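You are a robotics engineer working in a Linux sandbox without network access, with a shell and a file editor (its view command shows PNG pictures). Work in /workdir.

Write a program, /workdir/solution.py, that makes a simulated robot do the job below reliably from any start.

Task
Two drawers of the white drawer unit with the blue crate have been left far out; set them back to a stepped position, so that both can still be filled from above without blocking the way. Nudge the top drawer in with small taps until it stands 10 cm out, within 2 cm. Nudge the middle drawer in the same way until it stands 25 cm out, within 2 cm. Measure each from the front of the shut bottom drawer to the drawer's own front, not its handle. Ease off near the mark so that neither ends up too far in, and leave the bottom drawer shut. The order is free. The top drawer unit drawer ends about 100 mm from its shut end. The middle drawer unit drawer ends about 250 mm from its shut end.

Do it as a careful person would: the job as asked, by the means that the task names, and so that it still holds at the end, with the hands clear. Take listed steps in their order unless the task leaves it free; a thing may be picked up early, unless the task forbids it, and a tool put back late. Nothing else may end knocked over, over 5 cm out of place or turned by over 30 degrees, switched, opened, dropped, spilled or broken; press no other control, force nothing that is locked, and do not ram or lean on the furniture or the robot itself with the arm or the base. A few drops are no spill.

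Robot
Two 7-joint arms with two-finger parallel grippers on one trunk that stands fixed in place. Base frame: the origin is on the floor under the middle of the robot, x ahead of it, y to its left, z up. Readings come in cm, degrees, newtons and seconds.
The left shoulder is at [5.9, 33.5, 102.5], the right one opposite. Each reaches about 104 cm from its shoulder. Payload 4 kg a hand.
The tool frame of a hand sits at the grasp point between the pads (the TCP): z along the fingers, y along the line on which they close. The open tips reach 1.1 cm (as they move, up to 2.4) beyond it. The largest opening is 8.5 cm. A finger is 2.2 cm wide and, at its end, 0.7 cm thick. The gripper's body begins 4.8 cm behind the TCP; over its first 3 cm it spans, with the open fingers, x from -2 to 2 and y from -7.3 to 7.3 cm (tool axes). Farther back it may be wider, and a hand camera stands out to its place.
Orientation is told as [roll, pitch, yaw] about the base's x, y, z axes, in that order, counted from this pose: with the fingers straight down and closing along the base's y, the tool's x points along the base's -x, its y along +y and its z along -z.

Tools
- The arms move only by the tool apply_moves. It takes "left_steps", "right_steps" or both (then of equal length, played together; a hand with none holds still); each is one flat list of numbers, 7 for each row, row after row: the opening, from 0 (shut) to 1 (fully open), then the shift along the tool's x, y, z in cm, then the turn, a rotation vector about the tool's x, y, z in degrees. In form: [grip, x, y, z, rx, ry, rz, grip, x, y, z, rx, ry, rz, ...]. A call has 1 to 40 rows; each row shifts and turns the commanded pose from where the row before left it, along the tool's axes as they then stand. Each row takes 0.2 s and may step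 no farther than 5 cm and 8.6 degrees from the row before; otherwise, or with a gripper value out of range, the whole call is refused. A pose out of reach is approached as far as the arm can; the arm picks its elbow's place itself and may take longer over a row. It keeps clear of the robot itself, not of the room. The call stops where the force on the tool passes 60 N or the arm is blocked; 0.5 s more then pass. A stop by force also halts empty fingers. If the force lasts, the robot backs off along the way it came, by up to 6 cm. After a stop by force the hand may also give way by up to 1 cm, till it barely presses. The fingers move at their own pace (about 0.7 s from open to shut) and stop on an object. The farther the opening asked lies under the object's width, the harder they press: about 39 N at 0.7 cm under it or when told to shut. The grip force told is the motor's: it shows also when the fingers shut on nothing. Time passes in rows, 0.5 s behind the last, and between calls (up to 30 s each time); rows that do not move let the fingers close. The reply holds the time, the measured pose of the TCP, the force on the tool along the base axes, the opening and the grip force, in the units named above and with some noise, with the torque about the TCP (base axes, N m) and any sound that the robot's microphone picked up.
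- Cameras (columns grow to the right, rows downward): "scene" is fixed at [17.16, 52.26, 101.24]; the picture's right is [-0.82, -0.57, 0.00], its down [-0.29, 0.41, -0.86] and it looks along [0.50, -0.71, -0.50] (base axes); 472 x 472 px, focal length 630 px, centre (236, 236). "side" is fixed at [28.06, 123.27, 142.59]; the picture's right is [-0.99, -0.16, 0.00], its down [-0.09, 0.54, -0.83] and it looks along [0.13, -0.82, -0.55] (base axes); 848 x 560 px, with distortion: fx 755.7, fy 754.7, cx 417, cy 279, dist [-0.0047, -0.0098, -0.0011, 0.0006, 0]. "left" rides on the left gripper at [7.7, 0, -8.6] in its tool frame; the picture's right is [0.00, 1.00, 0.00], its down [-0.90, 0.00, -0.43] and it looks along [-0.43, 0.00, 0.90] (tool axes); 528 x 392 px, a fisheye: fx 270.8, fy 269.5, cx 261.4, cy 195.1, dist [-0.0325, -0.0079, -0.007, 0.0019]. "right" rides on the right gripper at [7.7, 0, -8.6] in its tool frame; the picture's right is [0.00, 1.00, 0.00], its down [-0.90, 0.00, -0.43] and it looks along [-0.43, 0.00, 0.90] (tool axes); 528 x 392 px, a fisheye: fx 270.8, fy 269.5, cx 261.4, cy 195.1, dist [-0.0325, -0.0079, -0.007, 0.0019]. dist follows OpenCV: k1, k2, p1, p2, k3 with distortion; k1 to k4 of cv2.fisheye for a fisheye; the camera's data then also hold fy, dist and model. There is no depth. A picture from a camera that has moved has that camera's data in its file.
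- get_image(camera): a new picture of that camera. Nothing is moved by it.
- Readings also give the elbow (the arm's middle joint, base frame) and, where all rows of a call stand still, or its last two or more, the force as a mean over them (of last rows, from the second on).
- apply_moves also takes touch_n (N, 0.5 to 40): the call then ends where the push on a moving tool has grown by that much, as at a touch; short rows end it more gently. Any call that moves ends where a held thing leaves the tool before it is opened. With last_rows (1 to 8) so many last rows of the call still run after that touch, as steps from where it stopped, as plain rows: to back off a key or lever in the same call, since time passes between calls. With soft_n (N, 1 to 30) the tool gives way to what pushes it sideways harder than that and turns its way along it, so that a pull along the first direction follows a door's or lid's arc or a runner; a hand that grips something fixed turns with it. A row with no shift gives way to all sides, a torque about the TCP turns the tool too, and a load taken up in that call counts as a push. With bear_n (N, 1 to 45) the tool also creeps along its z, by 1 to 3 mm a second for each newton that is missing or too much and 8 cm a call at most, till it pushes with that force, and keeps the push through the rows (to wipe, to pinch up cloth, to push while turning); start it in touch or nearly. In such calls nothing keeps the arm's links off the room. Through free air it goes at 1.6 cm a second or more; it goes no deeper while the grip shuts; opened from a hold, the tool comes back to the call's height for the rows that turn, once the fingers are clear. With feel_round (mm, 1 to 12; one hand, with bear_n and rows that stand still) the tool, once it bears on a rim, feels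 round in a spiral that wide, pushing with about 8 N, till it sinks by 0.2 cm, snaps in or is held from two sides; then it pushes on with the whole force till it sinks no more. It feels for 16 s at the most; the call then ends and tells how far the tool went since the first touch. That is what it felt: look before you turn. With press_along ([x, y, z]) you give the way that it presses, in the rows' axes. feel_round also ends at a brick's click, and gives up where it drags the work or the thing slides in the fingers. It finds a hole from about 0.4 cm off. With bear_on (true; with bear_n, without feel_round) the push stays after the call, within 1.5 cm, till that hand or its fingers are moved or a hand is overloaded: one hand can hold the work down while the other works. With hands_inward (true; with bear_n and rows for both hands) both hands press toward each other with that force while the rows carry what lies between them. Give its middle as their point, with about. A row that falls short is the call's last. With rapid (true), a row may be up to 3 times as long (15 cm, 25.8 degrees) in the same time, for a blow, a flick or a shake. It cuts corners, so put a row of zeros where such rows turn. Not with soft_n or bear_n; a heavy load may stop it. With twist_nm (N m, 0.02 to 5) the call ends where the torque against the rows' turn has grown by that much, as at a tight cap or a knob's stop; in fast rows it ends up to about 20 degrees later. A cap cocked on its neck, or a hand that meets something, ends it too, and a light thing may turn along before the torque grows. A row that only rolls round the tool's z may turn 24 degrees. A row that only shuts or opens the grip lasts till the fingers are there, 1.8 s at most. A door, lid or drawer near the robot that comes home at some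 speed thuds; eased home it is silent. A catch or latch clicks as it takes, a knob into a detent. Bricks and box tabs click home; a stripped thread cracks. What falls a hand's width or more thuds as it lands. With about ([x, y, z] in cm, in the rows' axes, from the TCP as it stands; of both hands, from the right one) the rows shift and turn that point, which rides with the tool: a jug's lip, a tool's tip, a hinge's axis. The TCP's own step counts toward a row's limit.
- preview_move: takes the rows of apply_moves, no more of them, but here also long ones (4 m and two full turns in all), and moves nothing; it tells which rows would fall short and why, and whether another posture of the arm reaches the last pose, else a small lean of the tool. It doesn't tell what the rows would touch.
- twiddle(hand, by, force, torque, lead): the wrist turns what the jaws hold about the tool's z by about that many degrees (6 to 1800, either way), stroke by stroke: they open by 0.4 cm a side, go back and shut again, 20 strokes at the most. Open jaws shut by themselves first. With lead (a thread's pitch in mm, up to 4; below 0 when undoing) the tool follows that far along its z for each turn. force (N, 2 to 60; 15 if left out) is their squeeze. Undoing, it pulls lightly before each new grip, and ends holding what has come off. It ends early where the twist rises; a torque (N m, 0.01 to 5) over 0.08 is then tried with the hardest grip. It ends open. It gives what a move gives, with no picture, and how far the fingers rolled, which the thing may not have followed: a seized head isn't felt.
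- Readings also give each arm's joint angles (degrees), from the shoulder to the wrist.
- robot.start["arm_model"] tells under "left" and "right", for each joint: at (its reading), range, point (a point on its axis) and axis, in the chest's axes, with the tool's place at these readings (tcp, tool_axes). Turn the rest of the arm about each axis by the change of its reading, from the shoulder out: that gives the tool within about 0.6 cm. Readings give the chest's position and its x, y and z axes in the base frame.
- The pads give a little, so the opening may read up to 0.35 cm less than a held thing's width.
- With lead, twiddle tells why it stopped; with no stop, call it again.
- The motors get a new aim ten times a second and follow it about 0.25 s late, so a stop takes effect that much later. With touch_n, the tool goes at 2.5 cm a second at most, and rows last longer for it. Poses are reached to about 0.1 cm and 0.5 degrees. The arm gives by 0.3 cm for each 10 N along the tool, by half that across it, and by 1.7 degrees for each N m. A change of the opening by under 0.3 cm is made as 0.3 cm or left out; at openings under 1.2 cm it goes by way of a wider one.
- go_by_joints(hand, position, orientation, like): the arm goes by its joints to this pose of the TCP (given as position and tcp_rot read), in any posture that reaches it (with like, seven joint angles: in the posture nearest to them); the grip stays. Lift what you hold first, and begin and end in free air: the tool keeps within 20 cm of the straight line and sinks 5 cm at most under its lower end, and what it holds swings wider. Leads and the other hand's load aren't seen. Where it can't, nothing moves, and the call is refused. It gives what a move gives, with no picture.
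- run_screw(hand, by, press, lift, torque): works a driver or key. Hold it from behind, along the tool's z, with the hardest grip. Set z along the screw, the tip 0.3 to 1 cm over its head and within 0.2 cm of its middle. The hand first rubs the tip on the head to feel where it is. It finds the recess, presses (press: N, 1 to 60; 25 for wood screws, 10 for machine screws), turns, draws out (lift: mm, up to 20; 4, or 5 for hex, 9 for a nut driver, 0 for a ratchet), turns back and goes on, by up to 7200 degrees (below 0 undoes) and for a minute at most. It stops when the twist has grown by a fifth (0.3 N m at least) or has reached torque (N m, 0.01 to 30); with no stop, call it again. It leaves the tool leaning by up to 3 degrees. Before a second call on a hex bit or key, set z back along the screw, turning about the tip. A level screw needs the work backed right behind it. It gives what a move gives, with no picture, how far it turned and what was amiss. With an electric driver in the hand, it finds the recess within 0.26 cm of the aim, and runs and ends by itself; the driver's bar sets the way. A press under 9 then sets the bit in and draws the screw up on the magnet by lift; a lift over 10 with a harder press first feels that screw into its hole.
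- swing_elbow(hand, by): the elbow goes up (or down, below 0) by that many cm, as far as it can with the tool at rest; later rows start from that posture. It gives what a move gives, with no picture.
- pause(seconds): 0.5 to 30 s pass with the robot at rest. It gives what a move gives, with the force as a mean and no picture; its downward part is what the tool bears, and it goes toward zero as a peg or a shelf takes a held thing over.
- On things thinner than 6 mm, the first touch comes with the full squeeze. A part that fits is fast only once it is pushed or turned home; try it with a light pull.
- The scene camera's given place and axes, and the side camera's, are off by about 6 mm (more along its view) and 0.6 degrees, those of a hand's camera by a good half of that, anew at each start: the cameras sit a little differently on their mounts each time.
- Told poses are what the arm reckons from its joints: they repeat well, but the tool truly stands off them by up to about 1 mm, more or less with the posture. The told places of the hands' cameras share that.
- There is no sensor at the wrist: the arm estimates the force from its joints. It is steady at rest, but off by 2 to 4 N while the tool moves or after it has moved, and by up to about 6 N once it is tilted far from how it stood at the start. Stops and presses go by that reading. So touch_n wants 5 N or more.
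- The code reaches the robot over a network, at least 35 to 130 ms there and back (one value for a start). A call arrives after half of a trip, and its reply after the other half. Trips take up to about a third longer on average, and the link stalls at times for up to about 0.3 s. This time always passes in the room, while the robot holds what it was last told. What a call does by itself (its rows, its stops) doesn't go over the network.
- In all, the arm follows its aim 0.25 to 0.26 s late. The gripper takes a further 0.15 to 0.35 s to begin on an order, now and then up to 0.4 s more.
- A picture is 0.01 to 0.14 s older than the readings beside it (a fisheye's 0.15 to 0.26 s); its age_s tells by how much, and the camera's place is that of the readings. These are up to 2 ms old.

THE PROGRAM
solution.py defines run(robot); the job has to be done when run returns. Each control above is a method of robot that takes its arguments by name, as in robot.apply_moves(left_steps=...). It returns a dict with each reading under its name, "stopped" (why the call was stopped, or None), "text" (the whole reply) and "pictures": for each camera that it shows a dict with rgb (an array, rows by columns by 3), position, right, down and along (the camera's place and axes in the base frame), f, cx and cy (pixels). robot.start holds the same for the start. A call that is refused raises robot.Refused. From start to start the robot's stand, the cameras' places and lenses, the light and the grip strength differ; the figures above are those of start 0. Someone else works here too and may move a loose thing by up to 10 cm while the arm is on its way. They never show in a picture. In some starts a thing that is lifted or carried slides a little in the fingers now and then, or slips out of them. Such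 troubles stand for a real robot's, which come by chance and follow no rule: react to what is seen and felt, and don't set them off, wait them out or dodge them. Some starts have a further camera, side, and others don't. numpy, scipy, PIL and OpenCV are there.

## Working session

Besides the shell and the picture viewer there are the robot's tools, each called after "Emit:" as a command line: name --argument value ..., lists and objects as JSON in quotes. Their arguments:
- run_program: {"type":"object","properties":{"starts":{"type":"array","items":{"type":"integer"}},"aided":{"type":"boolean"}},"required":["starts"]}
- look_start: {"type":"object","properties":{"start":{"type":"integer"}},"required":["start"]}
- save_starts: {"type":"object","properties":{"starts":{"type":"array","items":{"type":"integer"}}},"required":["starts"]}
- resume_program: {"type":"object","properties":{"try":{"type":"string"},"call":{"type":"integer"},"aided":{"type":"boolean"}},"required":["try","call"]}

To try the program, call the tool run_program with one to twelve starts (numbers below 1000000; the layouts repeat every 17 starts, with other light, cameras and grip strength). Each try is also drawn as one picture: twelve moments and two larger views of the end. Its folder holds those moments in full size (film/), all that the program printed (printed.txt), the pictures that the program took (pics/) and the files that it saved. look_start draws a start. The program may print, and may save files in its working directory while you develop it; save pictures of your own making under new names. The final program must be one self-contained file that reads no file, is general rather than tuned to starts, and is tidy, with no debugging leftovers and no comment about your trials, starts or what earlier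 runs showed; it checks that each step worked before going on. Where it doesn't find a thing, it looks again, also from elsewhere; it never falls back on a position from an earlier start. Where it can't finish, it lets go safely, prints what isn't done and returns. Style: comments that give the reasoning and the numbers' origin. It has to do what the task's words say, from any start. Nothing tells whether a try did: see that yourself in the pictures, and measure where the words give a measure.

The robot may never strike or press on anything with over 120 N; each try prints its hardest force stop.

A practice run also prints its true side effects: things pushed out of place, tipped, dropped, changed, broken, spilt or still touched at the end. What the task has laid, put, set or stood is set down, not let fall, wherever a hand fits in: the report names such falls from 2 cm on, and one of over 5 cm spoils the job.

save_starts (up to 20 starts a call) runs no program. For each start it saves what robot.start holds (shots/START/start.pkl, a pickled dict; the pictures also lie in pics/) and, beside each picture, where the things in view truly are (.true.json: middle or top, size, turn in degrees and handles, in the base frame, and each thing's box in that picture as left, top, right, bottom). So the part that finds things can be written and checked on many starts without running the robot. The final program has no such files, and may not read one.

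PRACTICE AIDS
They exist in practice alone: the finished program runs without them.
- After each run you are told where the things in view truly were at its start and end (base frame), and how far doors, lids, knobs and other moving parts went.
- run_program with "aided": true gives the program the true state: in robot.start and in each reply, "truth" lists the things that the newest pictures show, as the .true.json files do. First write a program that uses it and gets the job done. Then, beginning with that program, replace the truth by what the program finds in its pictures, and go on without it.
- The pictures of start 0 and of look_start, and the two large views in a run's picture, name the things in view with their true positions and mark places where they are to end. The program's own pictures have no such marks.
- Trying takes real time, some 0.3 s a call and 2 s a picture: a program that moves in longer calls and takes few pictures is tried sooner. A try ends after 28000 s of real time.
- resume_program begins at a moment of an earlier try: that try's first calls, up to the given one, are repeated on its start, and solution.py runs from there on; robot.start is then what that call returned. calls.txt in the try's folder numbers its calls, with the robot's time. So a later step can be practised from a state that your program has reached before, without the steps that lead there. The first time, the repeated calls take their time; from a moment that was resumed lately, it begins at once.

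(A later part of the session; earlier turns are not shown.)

View /workdir/dev/m_left.png

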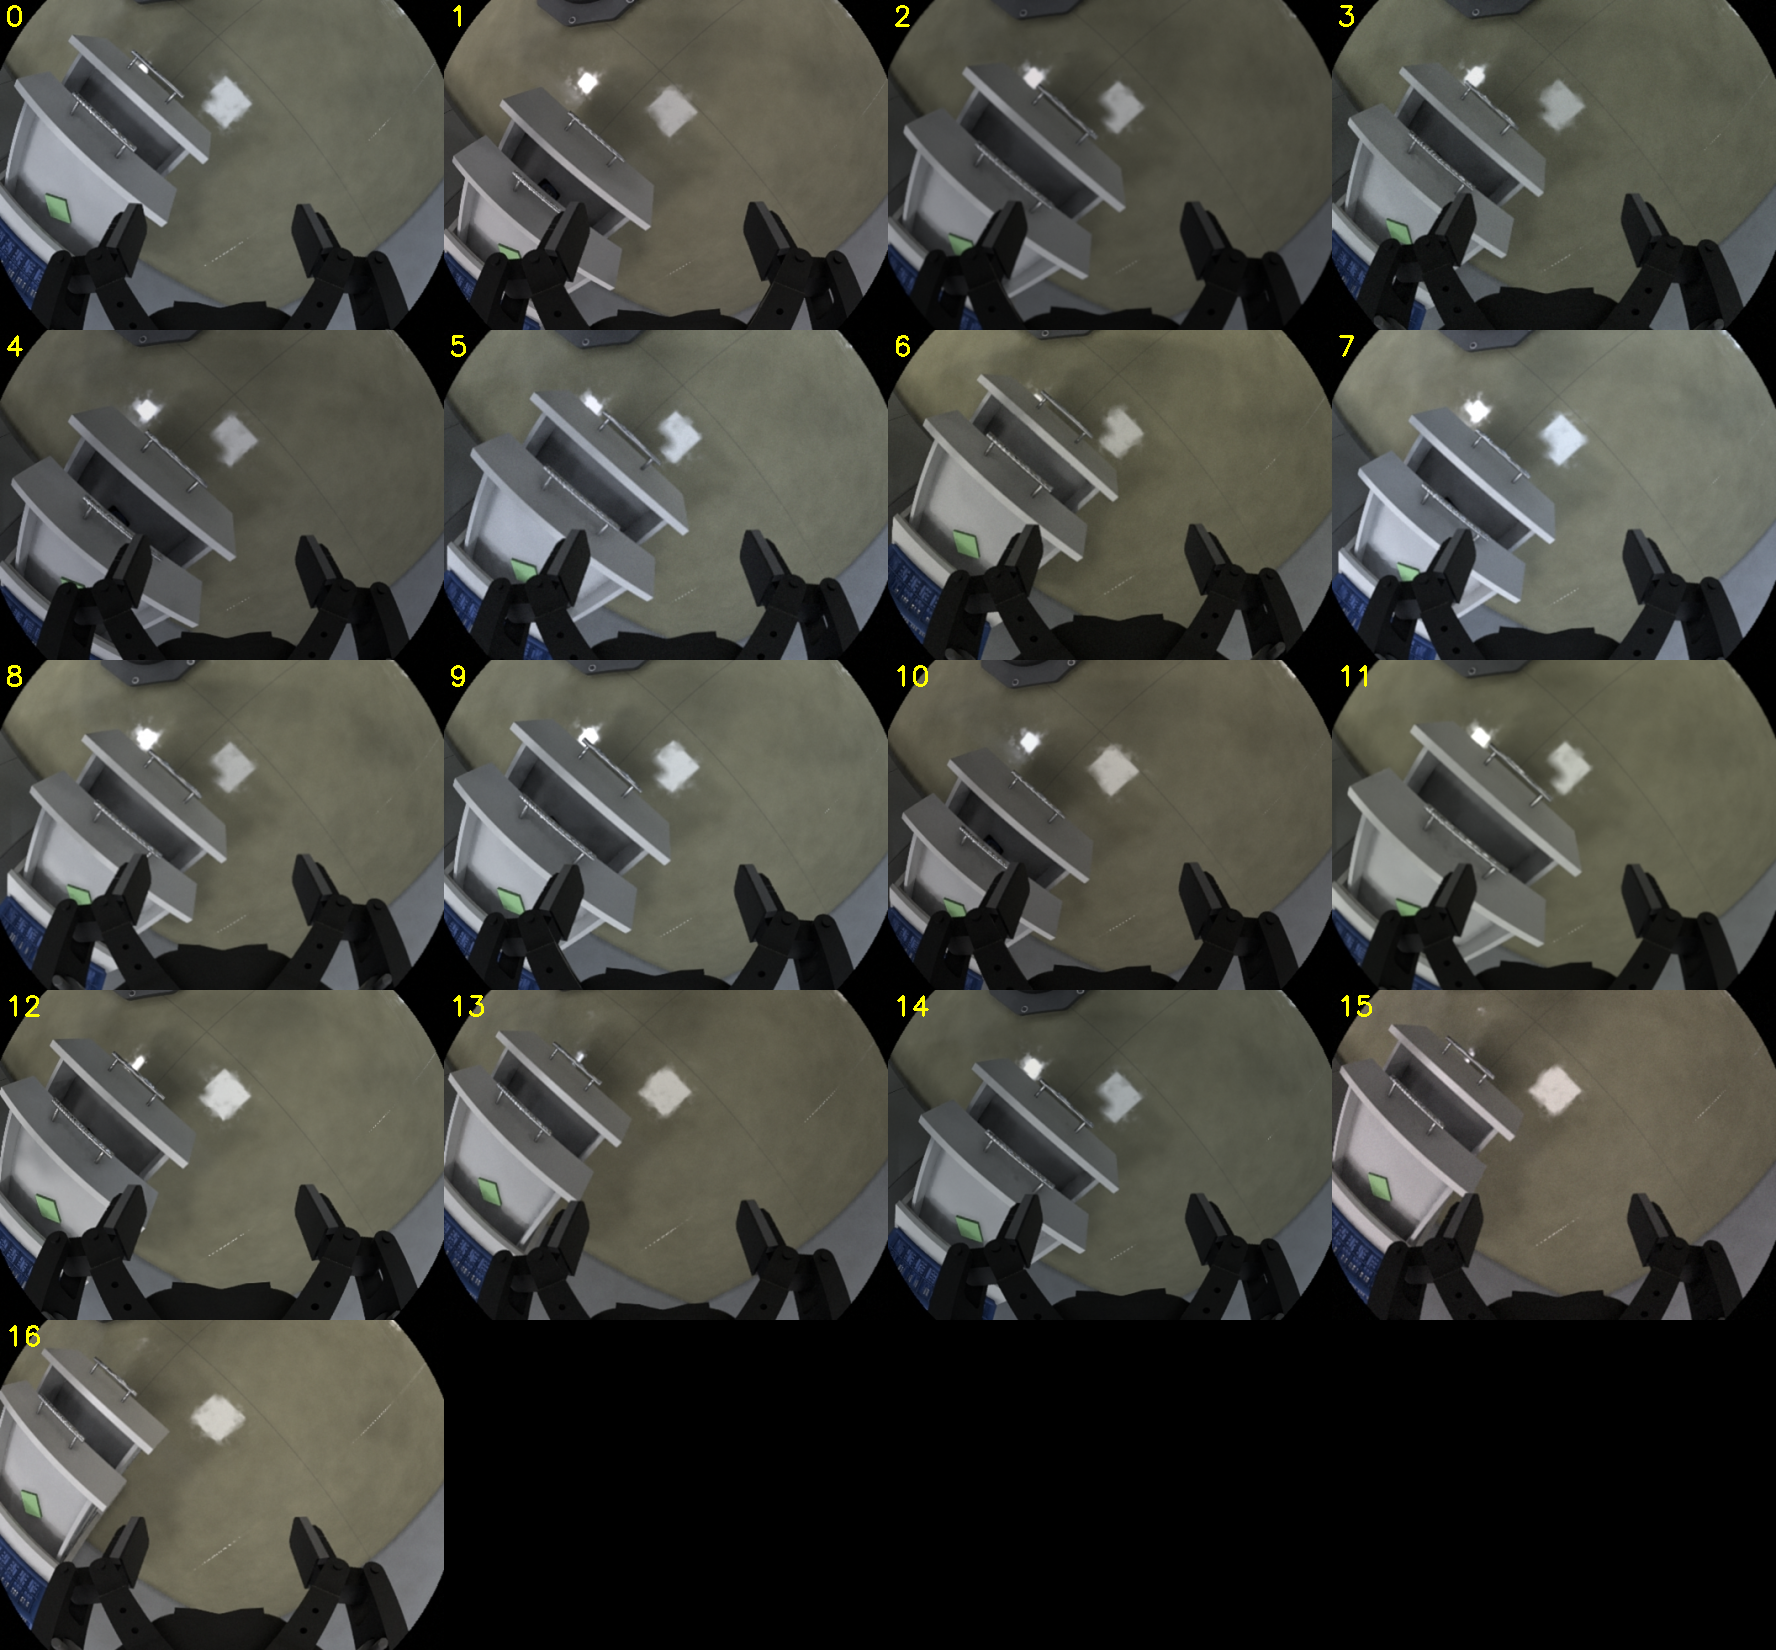

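View /workdir/dev/m_right.png

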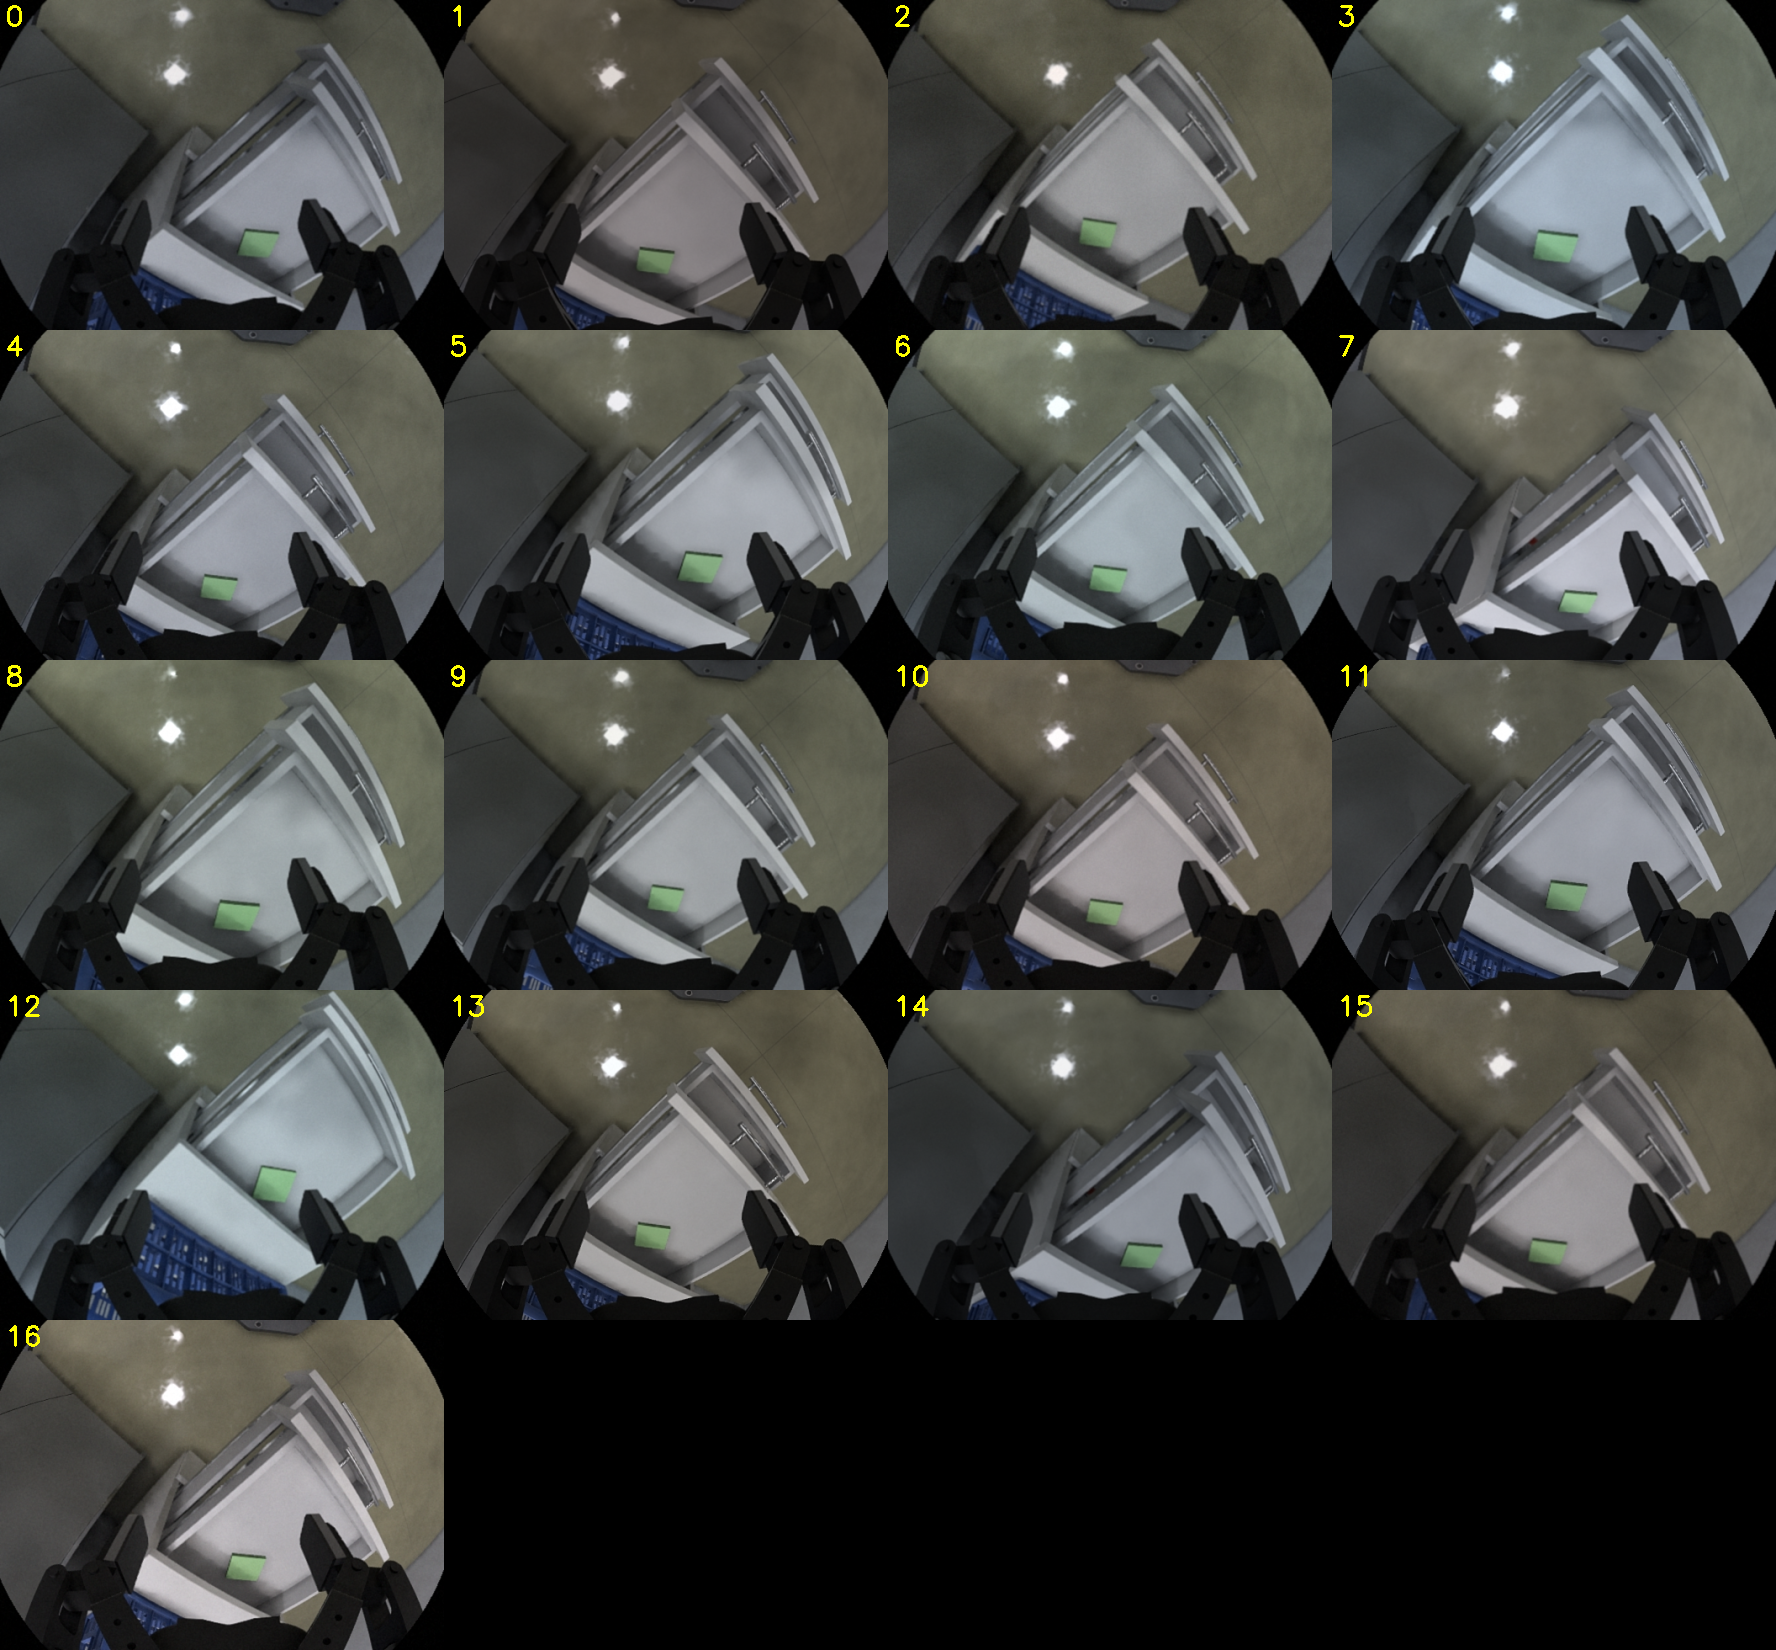

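Emit:
look_start --start 7

```text
time: 0.0
left_position: [49.51, 22.33, 77.59]
left_tcp_rot: [0.0, 0.0, 0.0]
left_ft_force: [0.0, 0.0, 0.0]
left_moment: [0.0, 0.0, 0.0]
left_gripper_width: 8.51
left_grasp_force: 0.0
left_joint angles: [-4.2, 44.0, -27.1, 104.9, 30.5, 38.5, 139.3]
left_elbow: [34.89, 35.68, 132.97]
right_position: [48.8, -23.95, 73.75]
right_tcp_rot: [0.0, -0.1, 0.0]
right_ft_force: [0.0, 0.0, 0.0]
right_moment: [0.0, 0.0, 0.0]
right_gripper_width: 8.51
right_grasp_force: 0.1
right_joint angles: [-4.7, 47.6, -24.8, 107.9, 35.4, 32.3, 136.4]
right_elbow: [36.71, -36.09, 131.11]
chest position: [0.02, 0.02, 102.5]
chest axes: [[1.0, 0.0, 0.0], [0.0, 1.0, 0.0], [0.0, 0.0, 1.0]]
pictures: runs/002_start7/pics/000_scene.png, runs/002_start7/pics/000_right.png, runs/002_start7/pics/000_left.png, runs/002_start7/pics/000_side.png
```

```bash
cd /workdir; cat > dev/crop.py <<'E'
import pickle,sys,numpy as np,cv2
def crop(i,cam,x0,y0,x1,y1,k=3,g=0.7):
    s=pickle.load(open(f'shots/{i}/start.pkl','rb'))
    im=s['pictures'][cam]['rgb'][y0:y1,x0:x1,::-1]
    im=(255*(im/im.max())**g).astype(np.uint8)
    return cv2.resize(im,None,fx=k,fy=k,interpolation=cv2.INTER_CUBIC)
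cv2.imwrite('dev/c1.png',crop(9,'side',0,100,500,560,3))
cv2.imwrite('dev/c2.png',crop(13,'side',0,130,500,560,3))
cv2.imwrite('dev/c3.png',crop(7,'side',90,220,480,480,4))
E
python3 dev/crop.py
```

```text
(no output)
```

View /workdir/dev/c1.png

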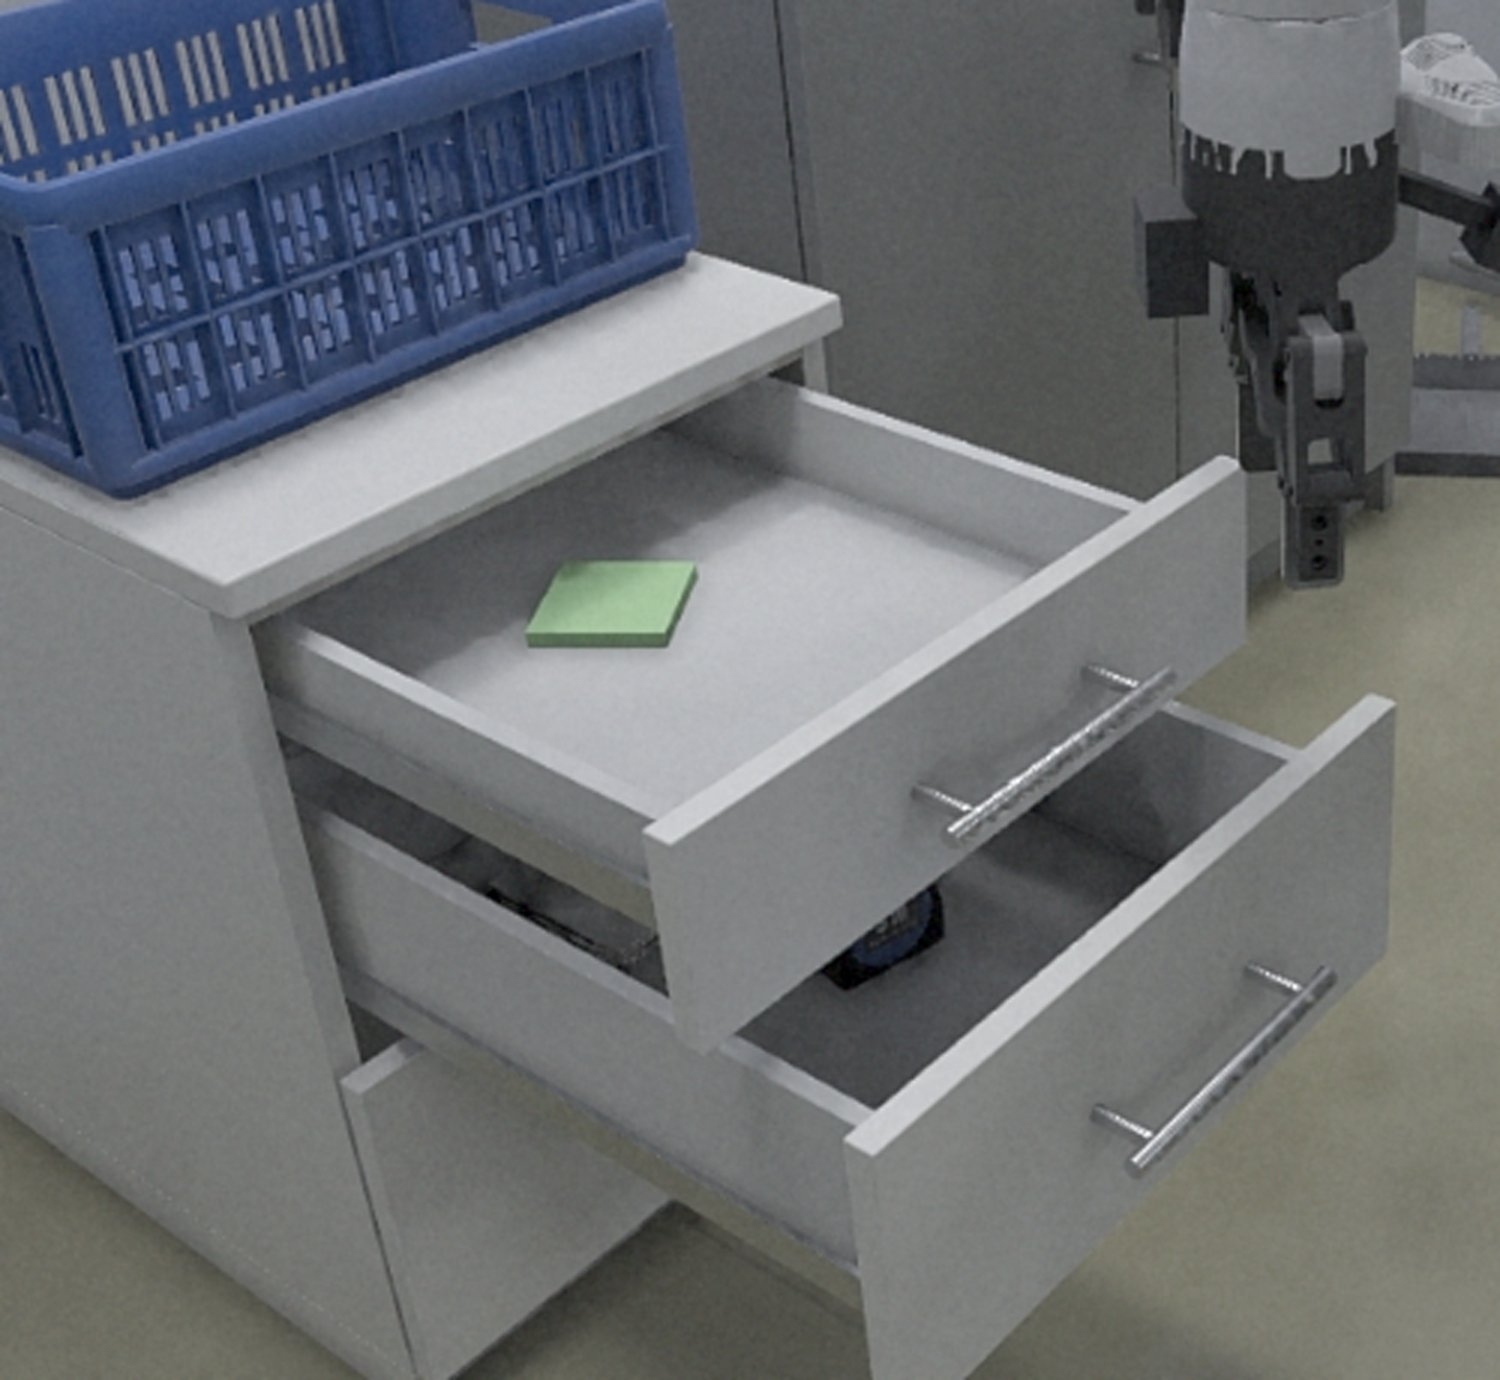

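View /workdir/dev/c2.png

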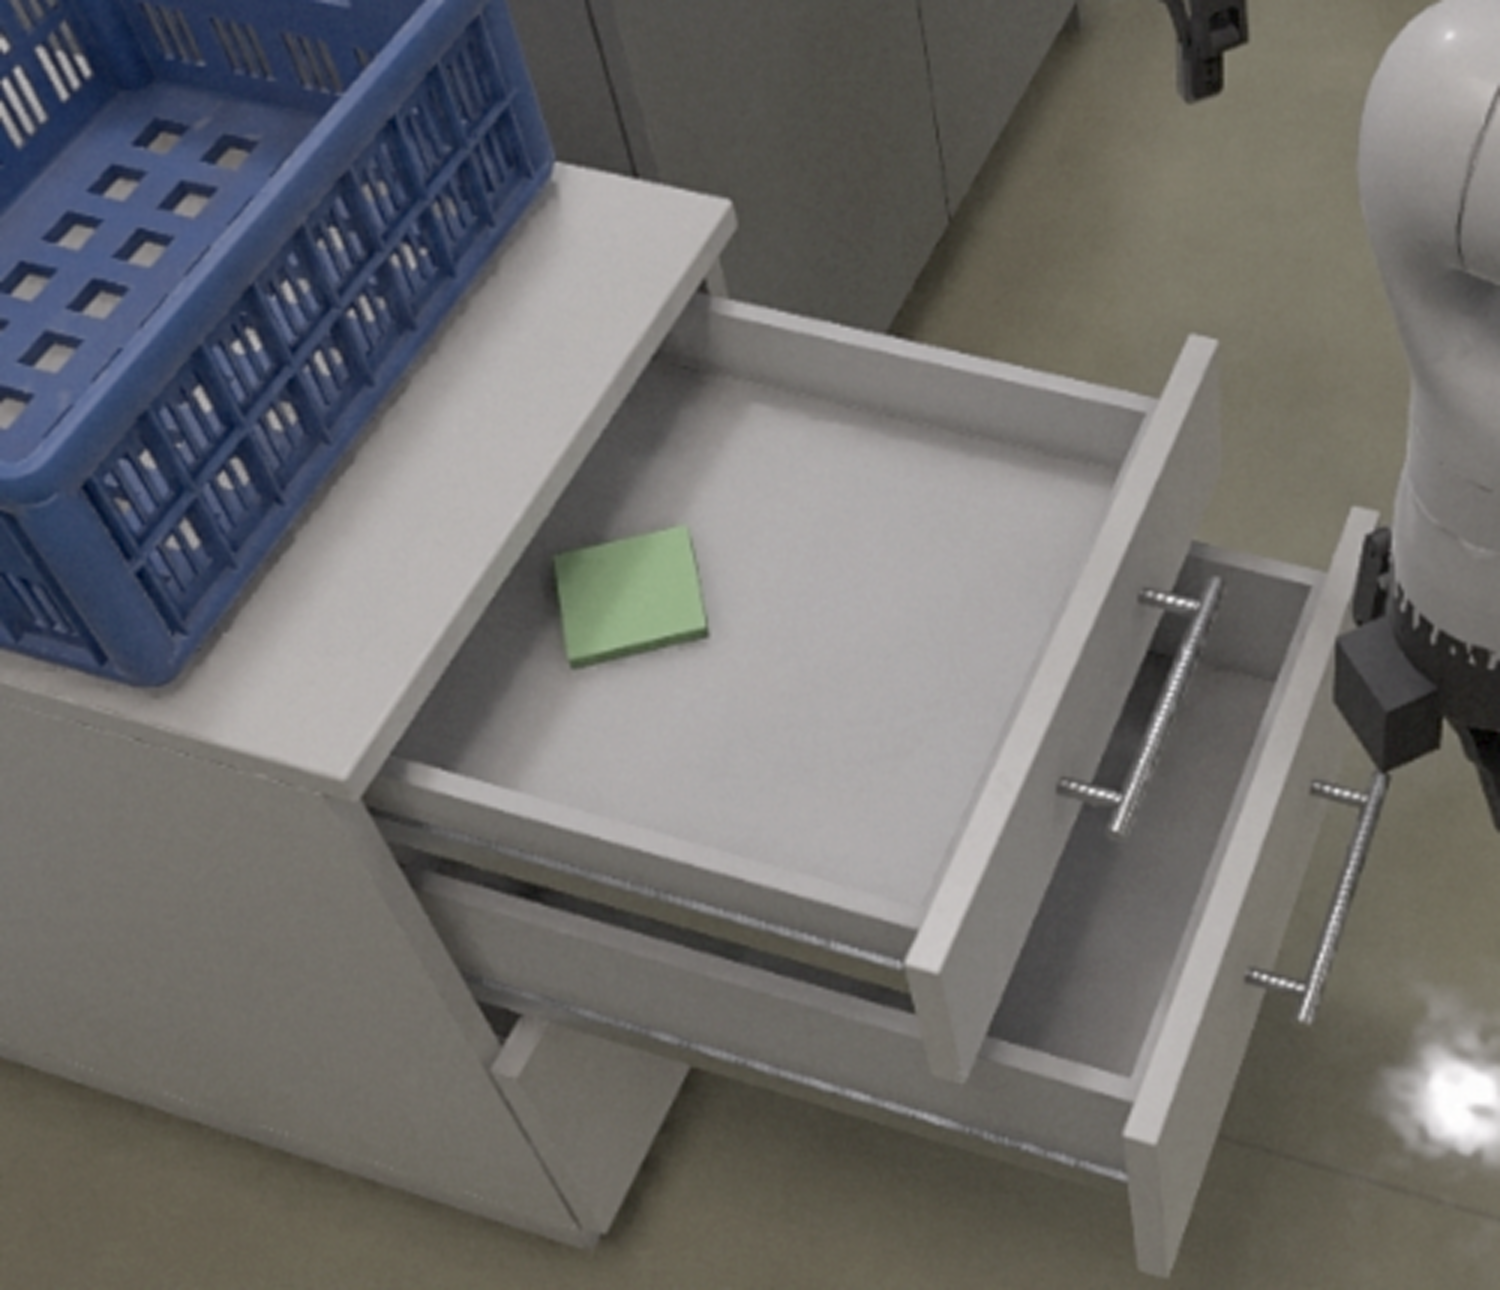

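View /workdir/dev/c3.png

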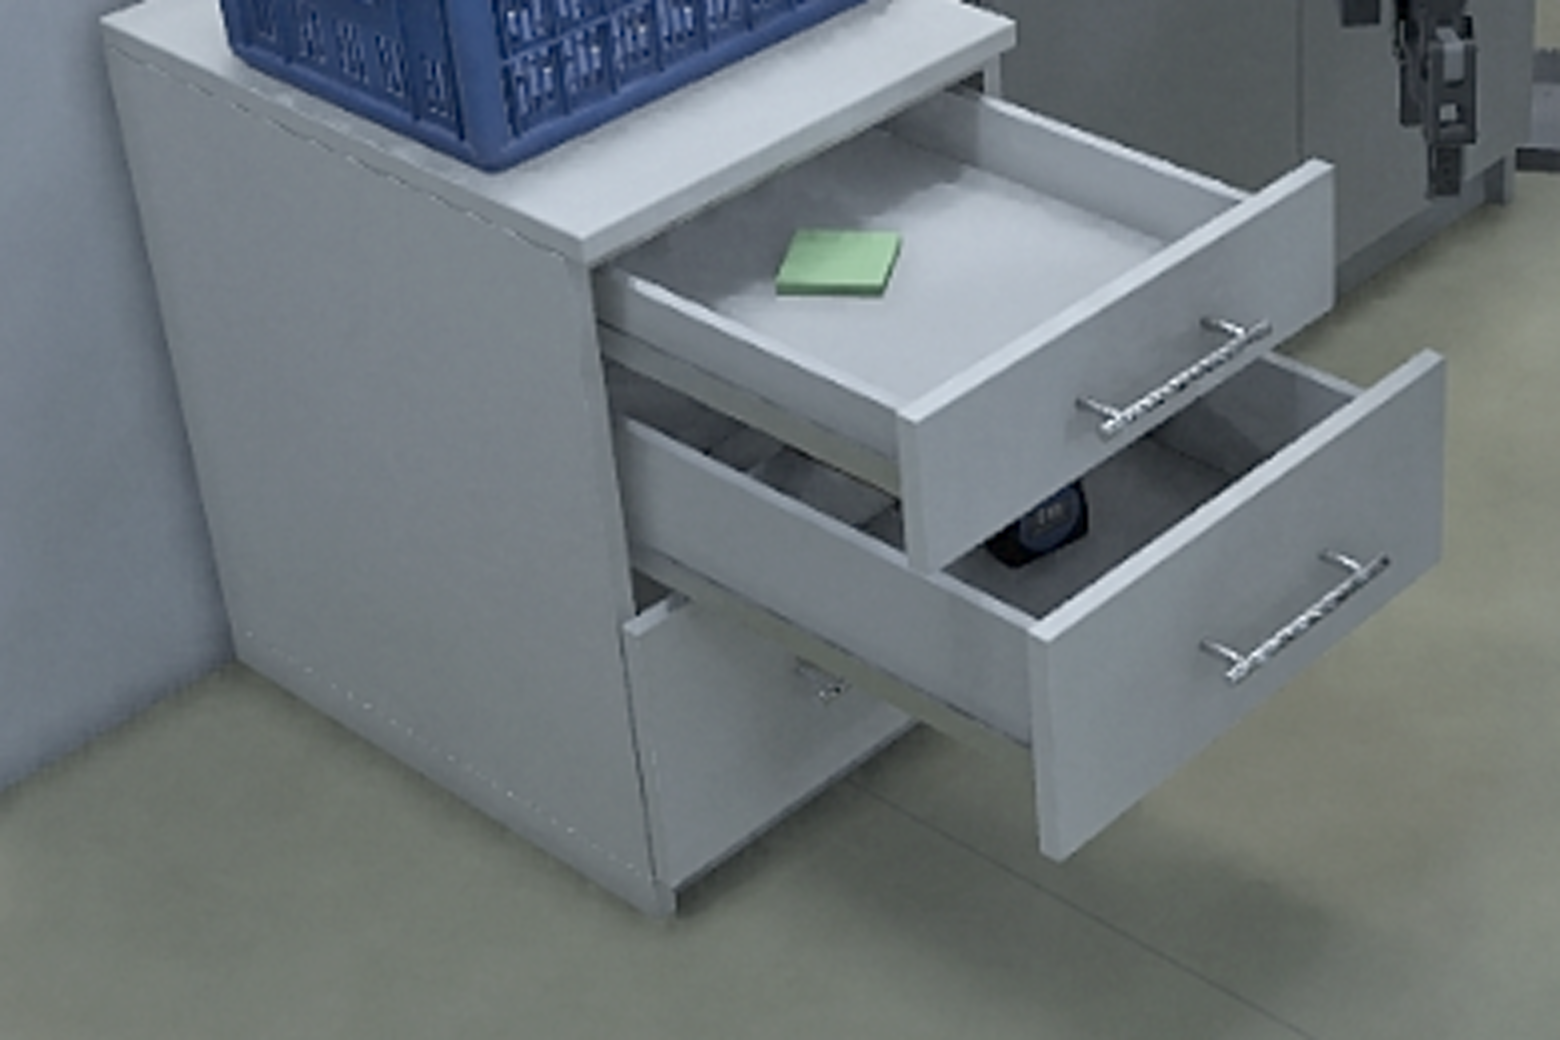

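```bash
cd /workdir; cat > dev/tri.py <<'E'
import pickle,numpy as np,cv2,json
def cam(i,c): return pickle.load(open(f'shots/{i}/start.pkl','rb'))['pictures'][c]
def ray(c,px):
    K=np.array([[c['f'],0,c['cx']],[0,c.get('fy',c['f']),c['cy']],[0,0,1]])
    p=cv2.undistortPoints(np.array([[px]],float),K,np.array(c.get('dist',np.zeros(5))))[0,0]
    d=c['right']*p[0]+c['down']*p[1]+c['along']; return d/np.linalg.norm(d)
H={9:np.array([58.7,0.7,0]),13:np.array([62.2,4.2,0]),7:np.array([62.2,4.2,0])}
off={9:(0,100,3),13:(0,130,3),7:(90,220,4)}
U=np.array([-1,1,0])/2**.5; V=np.array([-1,-1,0])/2**.5
pts={'board FL top':{9:(228,584),13:(348,780),7:(583,240)},
'board FR top':{9:(840,297),13:(733,201),7:(1014,22)},
'board FL bot':{9:(235,618),13:(357,800),7:(586,264)},
'board BL top':{7:(102,18)},
'top FL top':{9:(668,843),13:(941,974),7:(917,421)},
'top BL top':{9:(643,830),13:(908,966),7:(896,411)},
'top FR top':{9:(1243,463),13:(1218,343),7:(1333,166)},
'top FL bot':{9:(703,1052),13:(965,1082),7:(930,575)},
'mid FL top':{9:(870,1155),13:(1157,1143),7:(1048,641)},
'mid FR top':{9:(1396,704),13:(1380,513),7:(1444,357)},
'mid FL bot':{13:(1168,1277),7:(1058,861)},
'bot FL top':{9:(360,1092),13:(515,1078),7:(638,635)},
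'bot FL bot':{13:(606,1232),7:(671,889)},
'top side L out front':{9:(648,830),13:(915,930),7:(897,420)},
'top side R in front':{9:(1130,512),13:(1147,412),7:(1240,203)},
'mid side R in front':{9:(1290,763),13:(1313,585),7:(1352,399)},
'top handle L':{9:(953,835),13:(1117,830),7:(1106,430)},
'top handle R':{9:(1172,673),13:(1215,580),7:(1268,324)},
'mid handle L':{9:(1135,1167),13:(1305,1018),7:(1232,678)},
}
for n,d in pts.items():
    A=np.zeros((3,3));b=np.zeros(3)
    if len(d)<2: continue
    L=[]
    for i,p in d.items():
        c=cam(i,'side'); x0,y0,k=off[i]
        r=ray(c,((p[0]+.5)/k-.5+x0,(p[1]+.5)/k-.5+y0)); o=c['position']-H[i]
        M=np.eye(3)-np.outer(r,r);A+=M;b+=M@o;L.append((M,o))
    x=np.linalg.solve(A,b)
    print(f'{n:22s} u {x@U:6.1f} v {x@V:6.1f} z {x[2]:6.1f}', [round(float(np.linalg.norm(M@(x-o))),1) for M,o in L])
E
python3 dev/tri.py
```

```text
board FL top           u  -33.8 v  -20.5 z   59.9 [0.8, 0.6, 0.3]
board FR top           u  -34.2 v   21.6 z   59.7 [0.9, 0.7, 0.4]
board FL bot           u  -34.0 v  -20.5 z   57.9 [0.9, 0.6, 0.4]
top FL top             u   -3.7 v  -20.5 z   57.6 [0.9, 0.6, 0.3]
top BL top             u   -5.3 v  -20.6 z   57.7 [0.9, 0.6, 0.4]
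top FR top             u   -4.0 v   21.3 z   57.4 [0.8, 0.5, 0.4]
top FL bot             u   -3.8 v  -20.4 z   46.1 [1.0, 0.7, 0.4]
mid FL top             u    6.1 v  -20.4 z   45.6 [1.0, 0.7, 0.3]
mid FR top             u    6.0 v   21.5 z   45.4 [0.9, 0.6, 0.5]
mid FL bot             u    6.2 v  -20.0 z   28.6 [0.4, 0.4]
bot FL top             u  -33.8 v  -20.4 z   27.7 [1.0, 0.7, 0.4]
bot FL bot             u  -33.9 v  -19.8 z    4.4 [0.5, 0.5]
top side L out front   u   -6.6 v  -18.9 z   56.1 [1.2, 1.5, 0.4]
top side R in front    u   -6.7 v   15.0 z   56.6 [1.1, 1.3, 0.5]
mid side R in front    u    3.2 v   15.3 z   44.1 [1.1, 1.3, 0.7]
top handle L           u   -0.1 v   -7.6 z   51.7 [0.9, 0.6, 0.4]
top handle R           u   -0.4 v    9.5 z   51.4 [0.8, 0.5, 0.5]
mid handle L           u   10.0 v   -7.5 z   36.7 [1.1, 0.8, 0.4]
```

```bash
cd /workdir; cat > solution.py <<'E'
import numpy as np, pickle
from scipy.spatial.transform import Rotation as Rot
R0=np.diag([-1.,1,-1])
def run(robot):
    st={'r':robot.start}
    def pose(h):
        r=st['r']; return np.array(r[h+'_position'],float), Rot.from_euler('xyz',r[h+'_tcp_rot'],degrees=True).as_matrix()@R0
    def rows(h,way,grip):
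        p,R=pose(h); out=[]
        for q,Q,step in way:
            rv=Rot.from_matrix(R.T@Q).as_rotvec()
            n=max(1,int(np.ceil(max(np.linalg.norm(q-p)/step,np.degrees(np.linalg.norm(rv))/6))))
            d=(q-p)/n
            for k in range(n):
                out+= [grip,*(R.T@d),*np.degrees(rv/n)]
                R=R@Rot.from_rotvec(rv/n).as_matrix()
            p=q
        return [float(a) for a in out]
    def go(h,way,grip,**k):
        st['r']=r=robot.apply_moves(**{h+'_steps':rows(h,way,grip)},**k)
        tr={t['name'][:3]:t.get('now') for t in things(r) if 'now' in t}
        p,R=pose(h)
        print(r['time'],r['stopped'],np.round([(p-O)@U,(p-O)@V,p[2]],2),r[h+'_ft_force'],tr,list(r['pictures']),r[h+'_joint angles'],r[h+'_elbow'])
        return r
    def things(r):
        t=r.get('truth',[]); return t['things'] if isinstance(t,dict) else t
    T={t['name']:t for t in things(robot.start)}
    t=T['top drawer unit drawer']; U=np.array(t['axis']);U/=np.linalg.norm(U); Z=np.array([0,0,1.]); V=np.cross(Z,U)
    O=np.array(t['handles'][0])-U*(t['now']+3.8); O[2]=0
    W=lambda u,v,z:O+u*U+v*V+z*Z
    def frame(z,y):
        z=z/np.linalg.norm(z); return np.column_stack([np.cross(y,z),y,z])
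    Rt=frame(-U-Z,-V)
    p,R=pose('right')
    go('right',[(W(26,30,82),R,4)],1)
    go('left',[(W(45,0,70),Rt,4)],0)
    print(st['r']['text'])
    go('left',[(W(37,0,55),Rt,3)],0)
    go('left',[(W(31,0,55),Rt,1)],0,touch_n=5)
    print(st['r']['text'])
    u=31
    for s,step in [(2,1),(2,1),(2,2),(2,2),(2,4),(1,1),(1,1),(1,.5),(.5,.5),(.5,.5)]:
        u-=s
        print('aim',u,step)
        go('left',[(W(u,0,55),Rt,step),(W(u+2,0,55),Rt,2)],0)
    go('left',[(W(u-2,0,55),Rt,.5)],0)
    print(st['r']['text'])
    for uu in (13,12,11):
      print(robot.preview_move(left_steps=rows('left',[(W(uu,0,55),Rt,40)],0))['text'])
    go('left',[(W(u+4,0,55),Rt,2),(W(50,0,60),Rt,4),(W(47,0,41),Rt,4)],0)
    u=42
    for s,step in [(2,1),(2,1),(2,2),(2,2),(2,4),(1,1),(1,1),(1,.5),(.5,.5),(.5,.5)]:
        u-=s
        print('aim',u,step)
        go('left',[(W(u,0,41),Rt,step),(W(u+2,0,41),Rt,2)],0)
    go('left',[(W(u+8,0,41),Rt,2),(W(45,0,70),Rt,4)],0)
E
```

```text
(no output)
```

Emit:
run_program --starts '[1]' --aided true

```text
start 1: the program ran to its end; ended at 55 s after 30 calls; force stops 0; side effects: none; picture: runs/003_start1/film.png
truly, at the start (base frame, cm): top drawer unit drawer middle [79.2, -12.8, 50.3], slid to 30.0 (shut 0.0, open 45.5); middle drawer unit drawer middle [71.9, -5.4, 34.8], slid to 40.0 (shut 0.0, open 45.5); sticky notes middle [85.1, -17.7, 49.5], turned -100.0 degrees
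truly, at the end (base frame, cm): top drawer unit drawer middle [91.4, -25.0, 50.3], slid to 12.78 (shut 0.0, open 45.5); middle drawer unit drawer middle [81.8, -15.3, 34.8], slid to 26.05 (shut 0.0, open 45.5)
truly, parts that move: top drawer unit drawer slides from 0 (shut) to 455 (open) mm: 300 at the start, 127.8 to 300 on the way, 127.8 at the end; middle drawer unit drawer slides from 0 (shut) to 455 (open) mm: 400 at the start, 260.5 to 400 on the way, 260.5 at the end
2, -21.9, 123.8]
left_elbow: [42.2, 11.5, 102.2]
right_position: [46.5, -22.56, 82.01]
right_tcp_rot: [0.0, 0.0, 0.0]
right_ft_force: [-1.5, 1.6, -1.0]
right_moment: [-0.22, -0.21, -0.03]
right_gripper_width: 8.52
right_grasp_force: 0.1
right_joint angles: [-5.9, 36.6, -29.4, 109.1, 26.5, 41.1, 140.9]
right_elbow: [30.68, -36.22, 136.41]
left joints allow a turn about the tool's z of: [120.0, -360.0]
chest position: [-0.01, 0.01, 102.49]
chest axes: [[1.0, 0.0, 0.0001], [0.0, 1.0, 0.0], [-0.0001, 0.0, 1.0]]
every row is in reach
every row is in reach
every row is in reach
33.5 None [46.77  0.08 41.18] [-0.1, 3.7, 2.2] {'top': 12.78, 'mid': 40.0} [] [37.0, 109.6, 29.7, 95.0, 18.0, -75.7, 153.2] [38.01, 9.69, 88.1]
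aim 40 1
35.8 None [41.9   0.05 41.01] [0.8, 0.7, 0.2] {'top': 12.78, 'mid': 37.86} [] [38.3, 107.7, 29.8, 88.9, 18.9, -67.9, 149.9] [37.82, 8.69, 89.41]
aim 38 1
38.1 None [ 4.004e+01 -1.000e-02  4.101e+01] [0.2, 3.2, -0.6] {'top': 12.78, 'mid': 35.97} [] [38.2, 106.9, 29.4, 86.3, 19.7, -64.8, 149.1] [37.9, 8.69, 89.88]
aim 36 2
39.6 None [ 3.800e+01 -3.000e-02  4.099e+01] [0.2, 2.1, 3.0] {'top': 12.78, 'mid': 33.86} [] [38.5, 106.5, 29.6, 83.3, 20.4, -61.5, 147.4] [37.9, 8.39, 90.31]
aim 34 2
41.2 None [3.601e+01 1.000e-02 4.096e+01] [1.0, 0.1, 2.7] {'top': 12.78, 'mid': 31.88} [] [38.9, 106.1, 29.7, 80.3, 21.1, -58.3, 145.8] [37.79, 8.21, 90.51]
aim 32 4
42.6 None [3.403e+01 2.000e-02 4.114e+01] [0.6, 0.4, 0.0] {'top': 12.78, 'mid': 29.73} [] [38.6, 105.4, 29.2, 77.3, 22.2, -54.9, 144.9] [37.98, 8.19, 91.0]
aim 31 1
44.2 None [3.291e+01 1.000e-02 4.093e+01] [1.9, -0.2, 1.4] {'top': 12.78, 'mid': 28.94} [] [38.6, 105.7, 29.3, 75.0, 22.7, -53.1, 143.8] [37.99, 8.29, 90.82]
aim 30 1
45.5 None [32.12 -0.06 41.02] [1.6, 3.7, 3.4] {'top': 12.78, 'mid': 28.19} [] [38.6, 105.5, 29.4, 73.7, 23.3, -51.8, 142.9] [37.99, 8.2, 90.92]
aim 29 0.5
47.9 None [31.01  0.06 40.95] [0.4, 1.9, 1.9] {'top': 12.78, 'mid': 26.8} [] [38.8, 105.6, 29.5, 71.6, 23.8, -49.9, 141.8] [37.91, 8.2, 90.81]
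aim 28.5 0.5
49.9 None [3.038e+01 1.000e-02 4.102e+01] [0.3, 1.9, 2.0] {'top': 12.78, 'mid': 26.38} [] [38.7, 105.6, 29.7, 70.5, 24.2, -49.1, 141.1] [37.91, 8.2, 90.81]
aim 28.0 0.5
51.6 None [29.99 -0.05 40.95] [1.8, 1.3, 1.0] {'top': 12.78, 'mid': 26.05} [] [38.2, 105.6, 29.0, 69.6, 24.8, -48.1, 141.4] [38.2, 8.5, 90.92]
55.4 None [4.509e+01 4.000e-02 6.996e+01] [1.6, 1.5, 1.5] {'top': 12.78, 'mid': 26.05} [] [39.6, 69.9, 41.0, 126.8, 42.0, -74.8, 149.5] [37.0, 8.31, 116.6]
```

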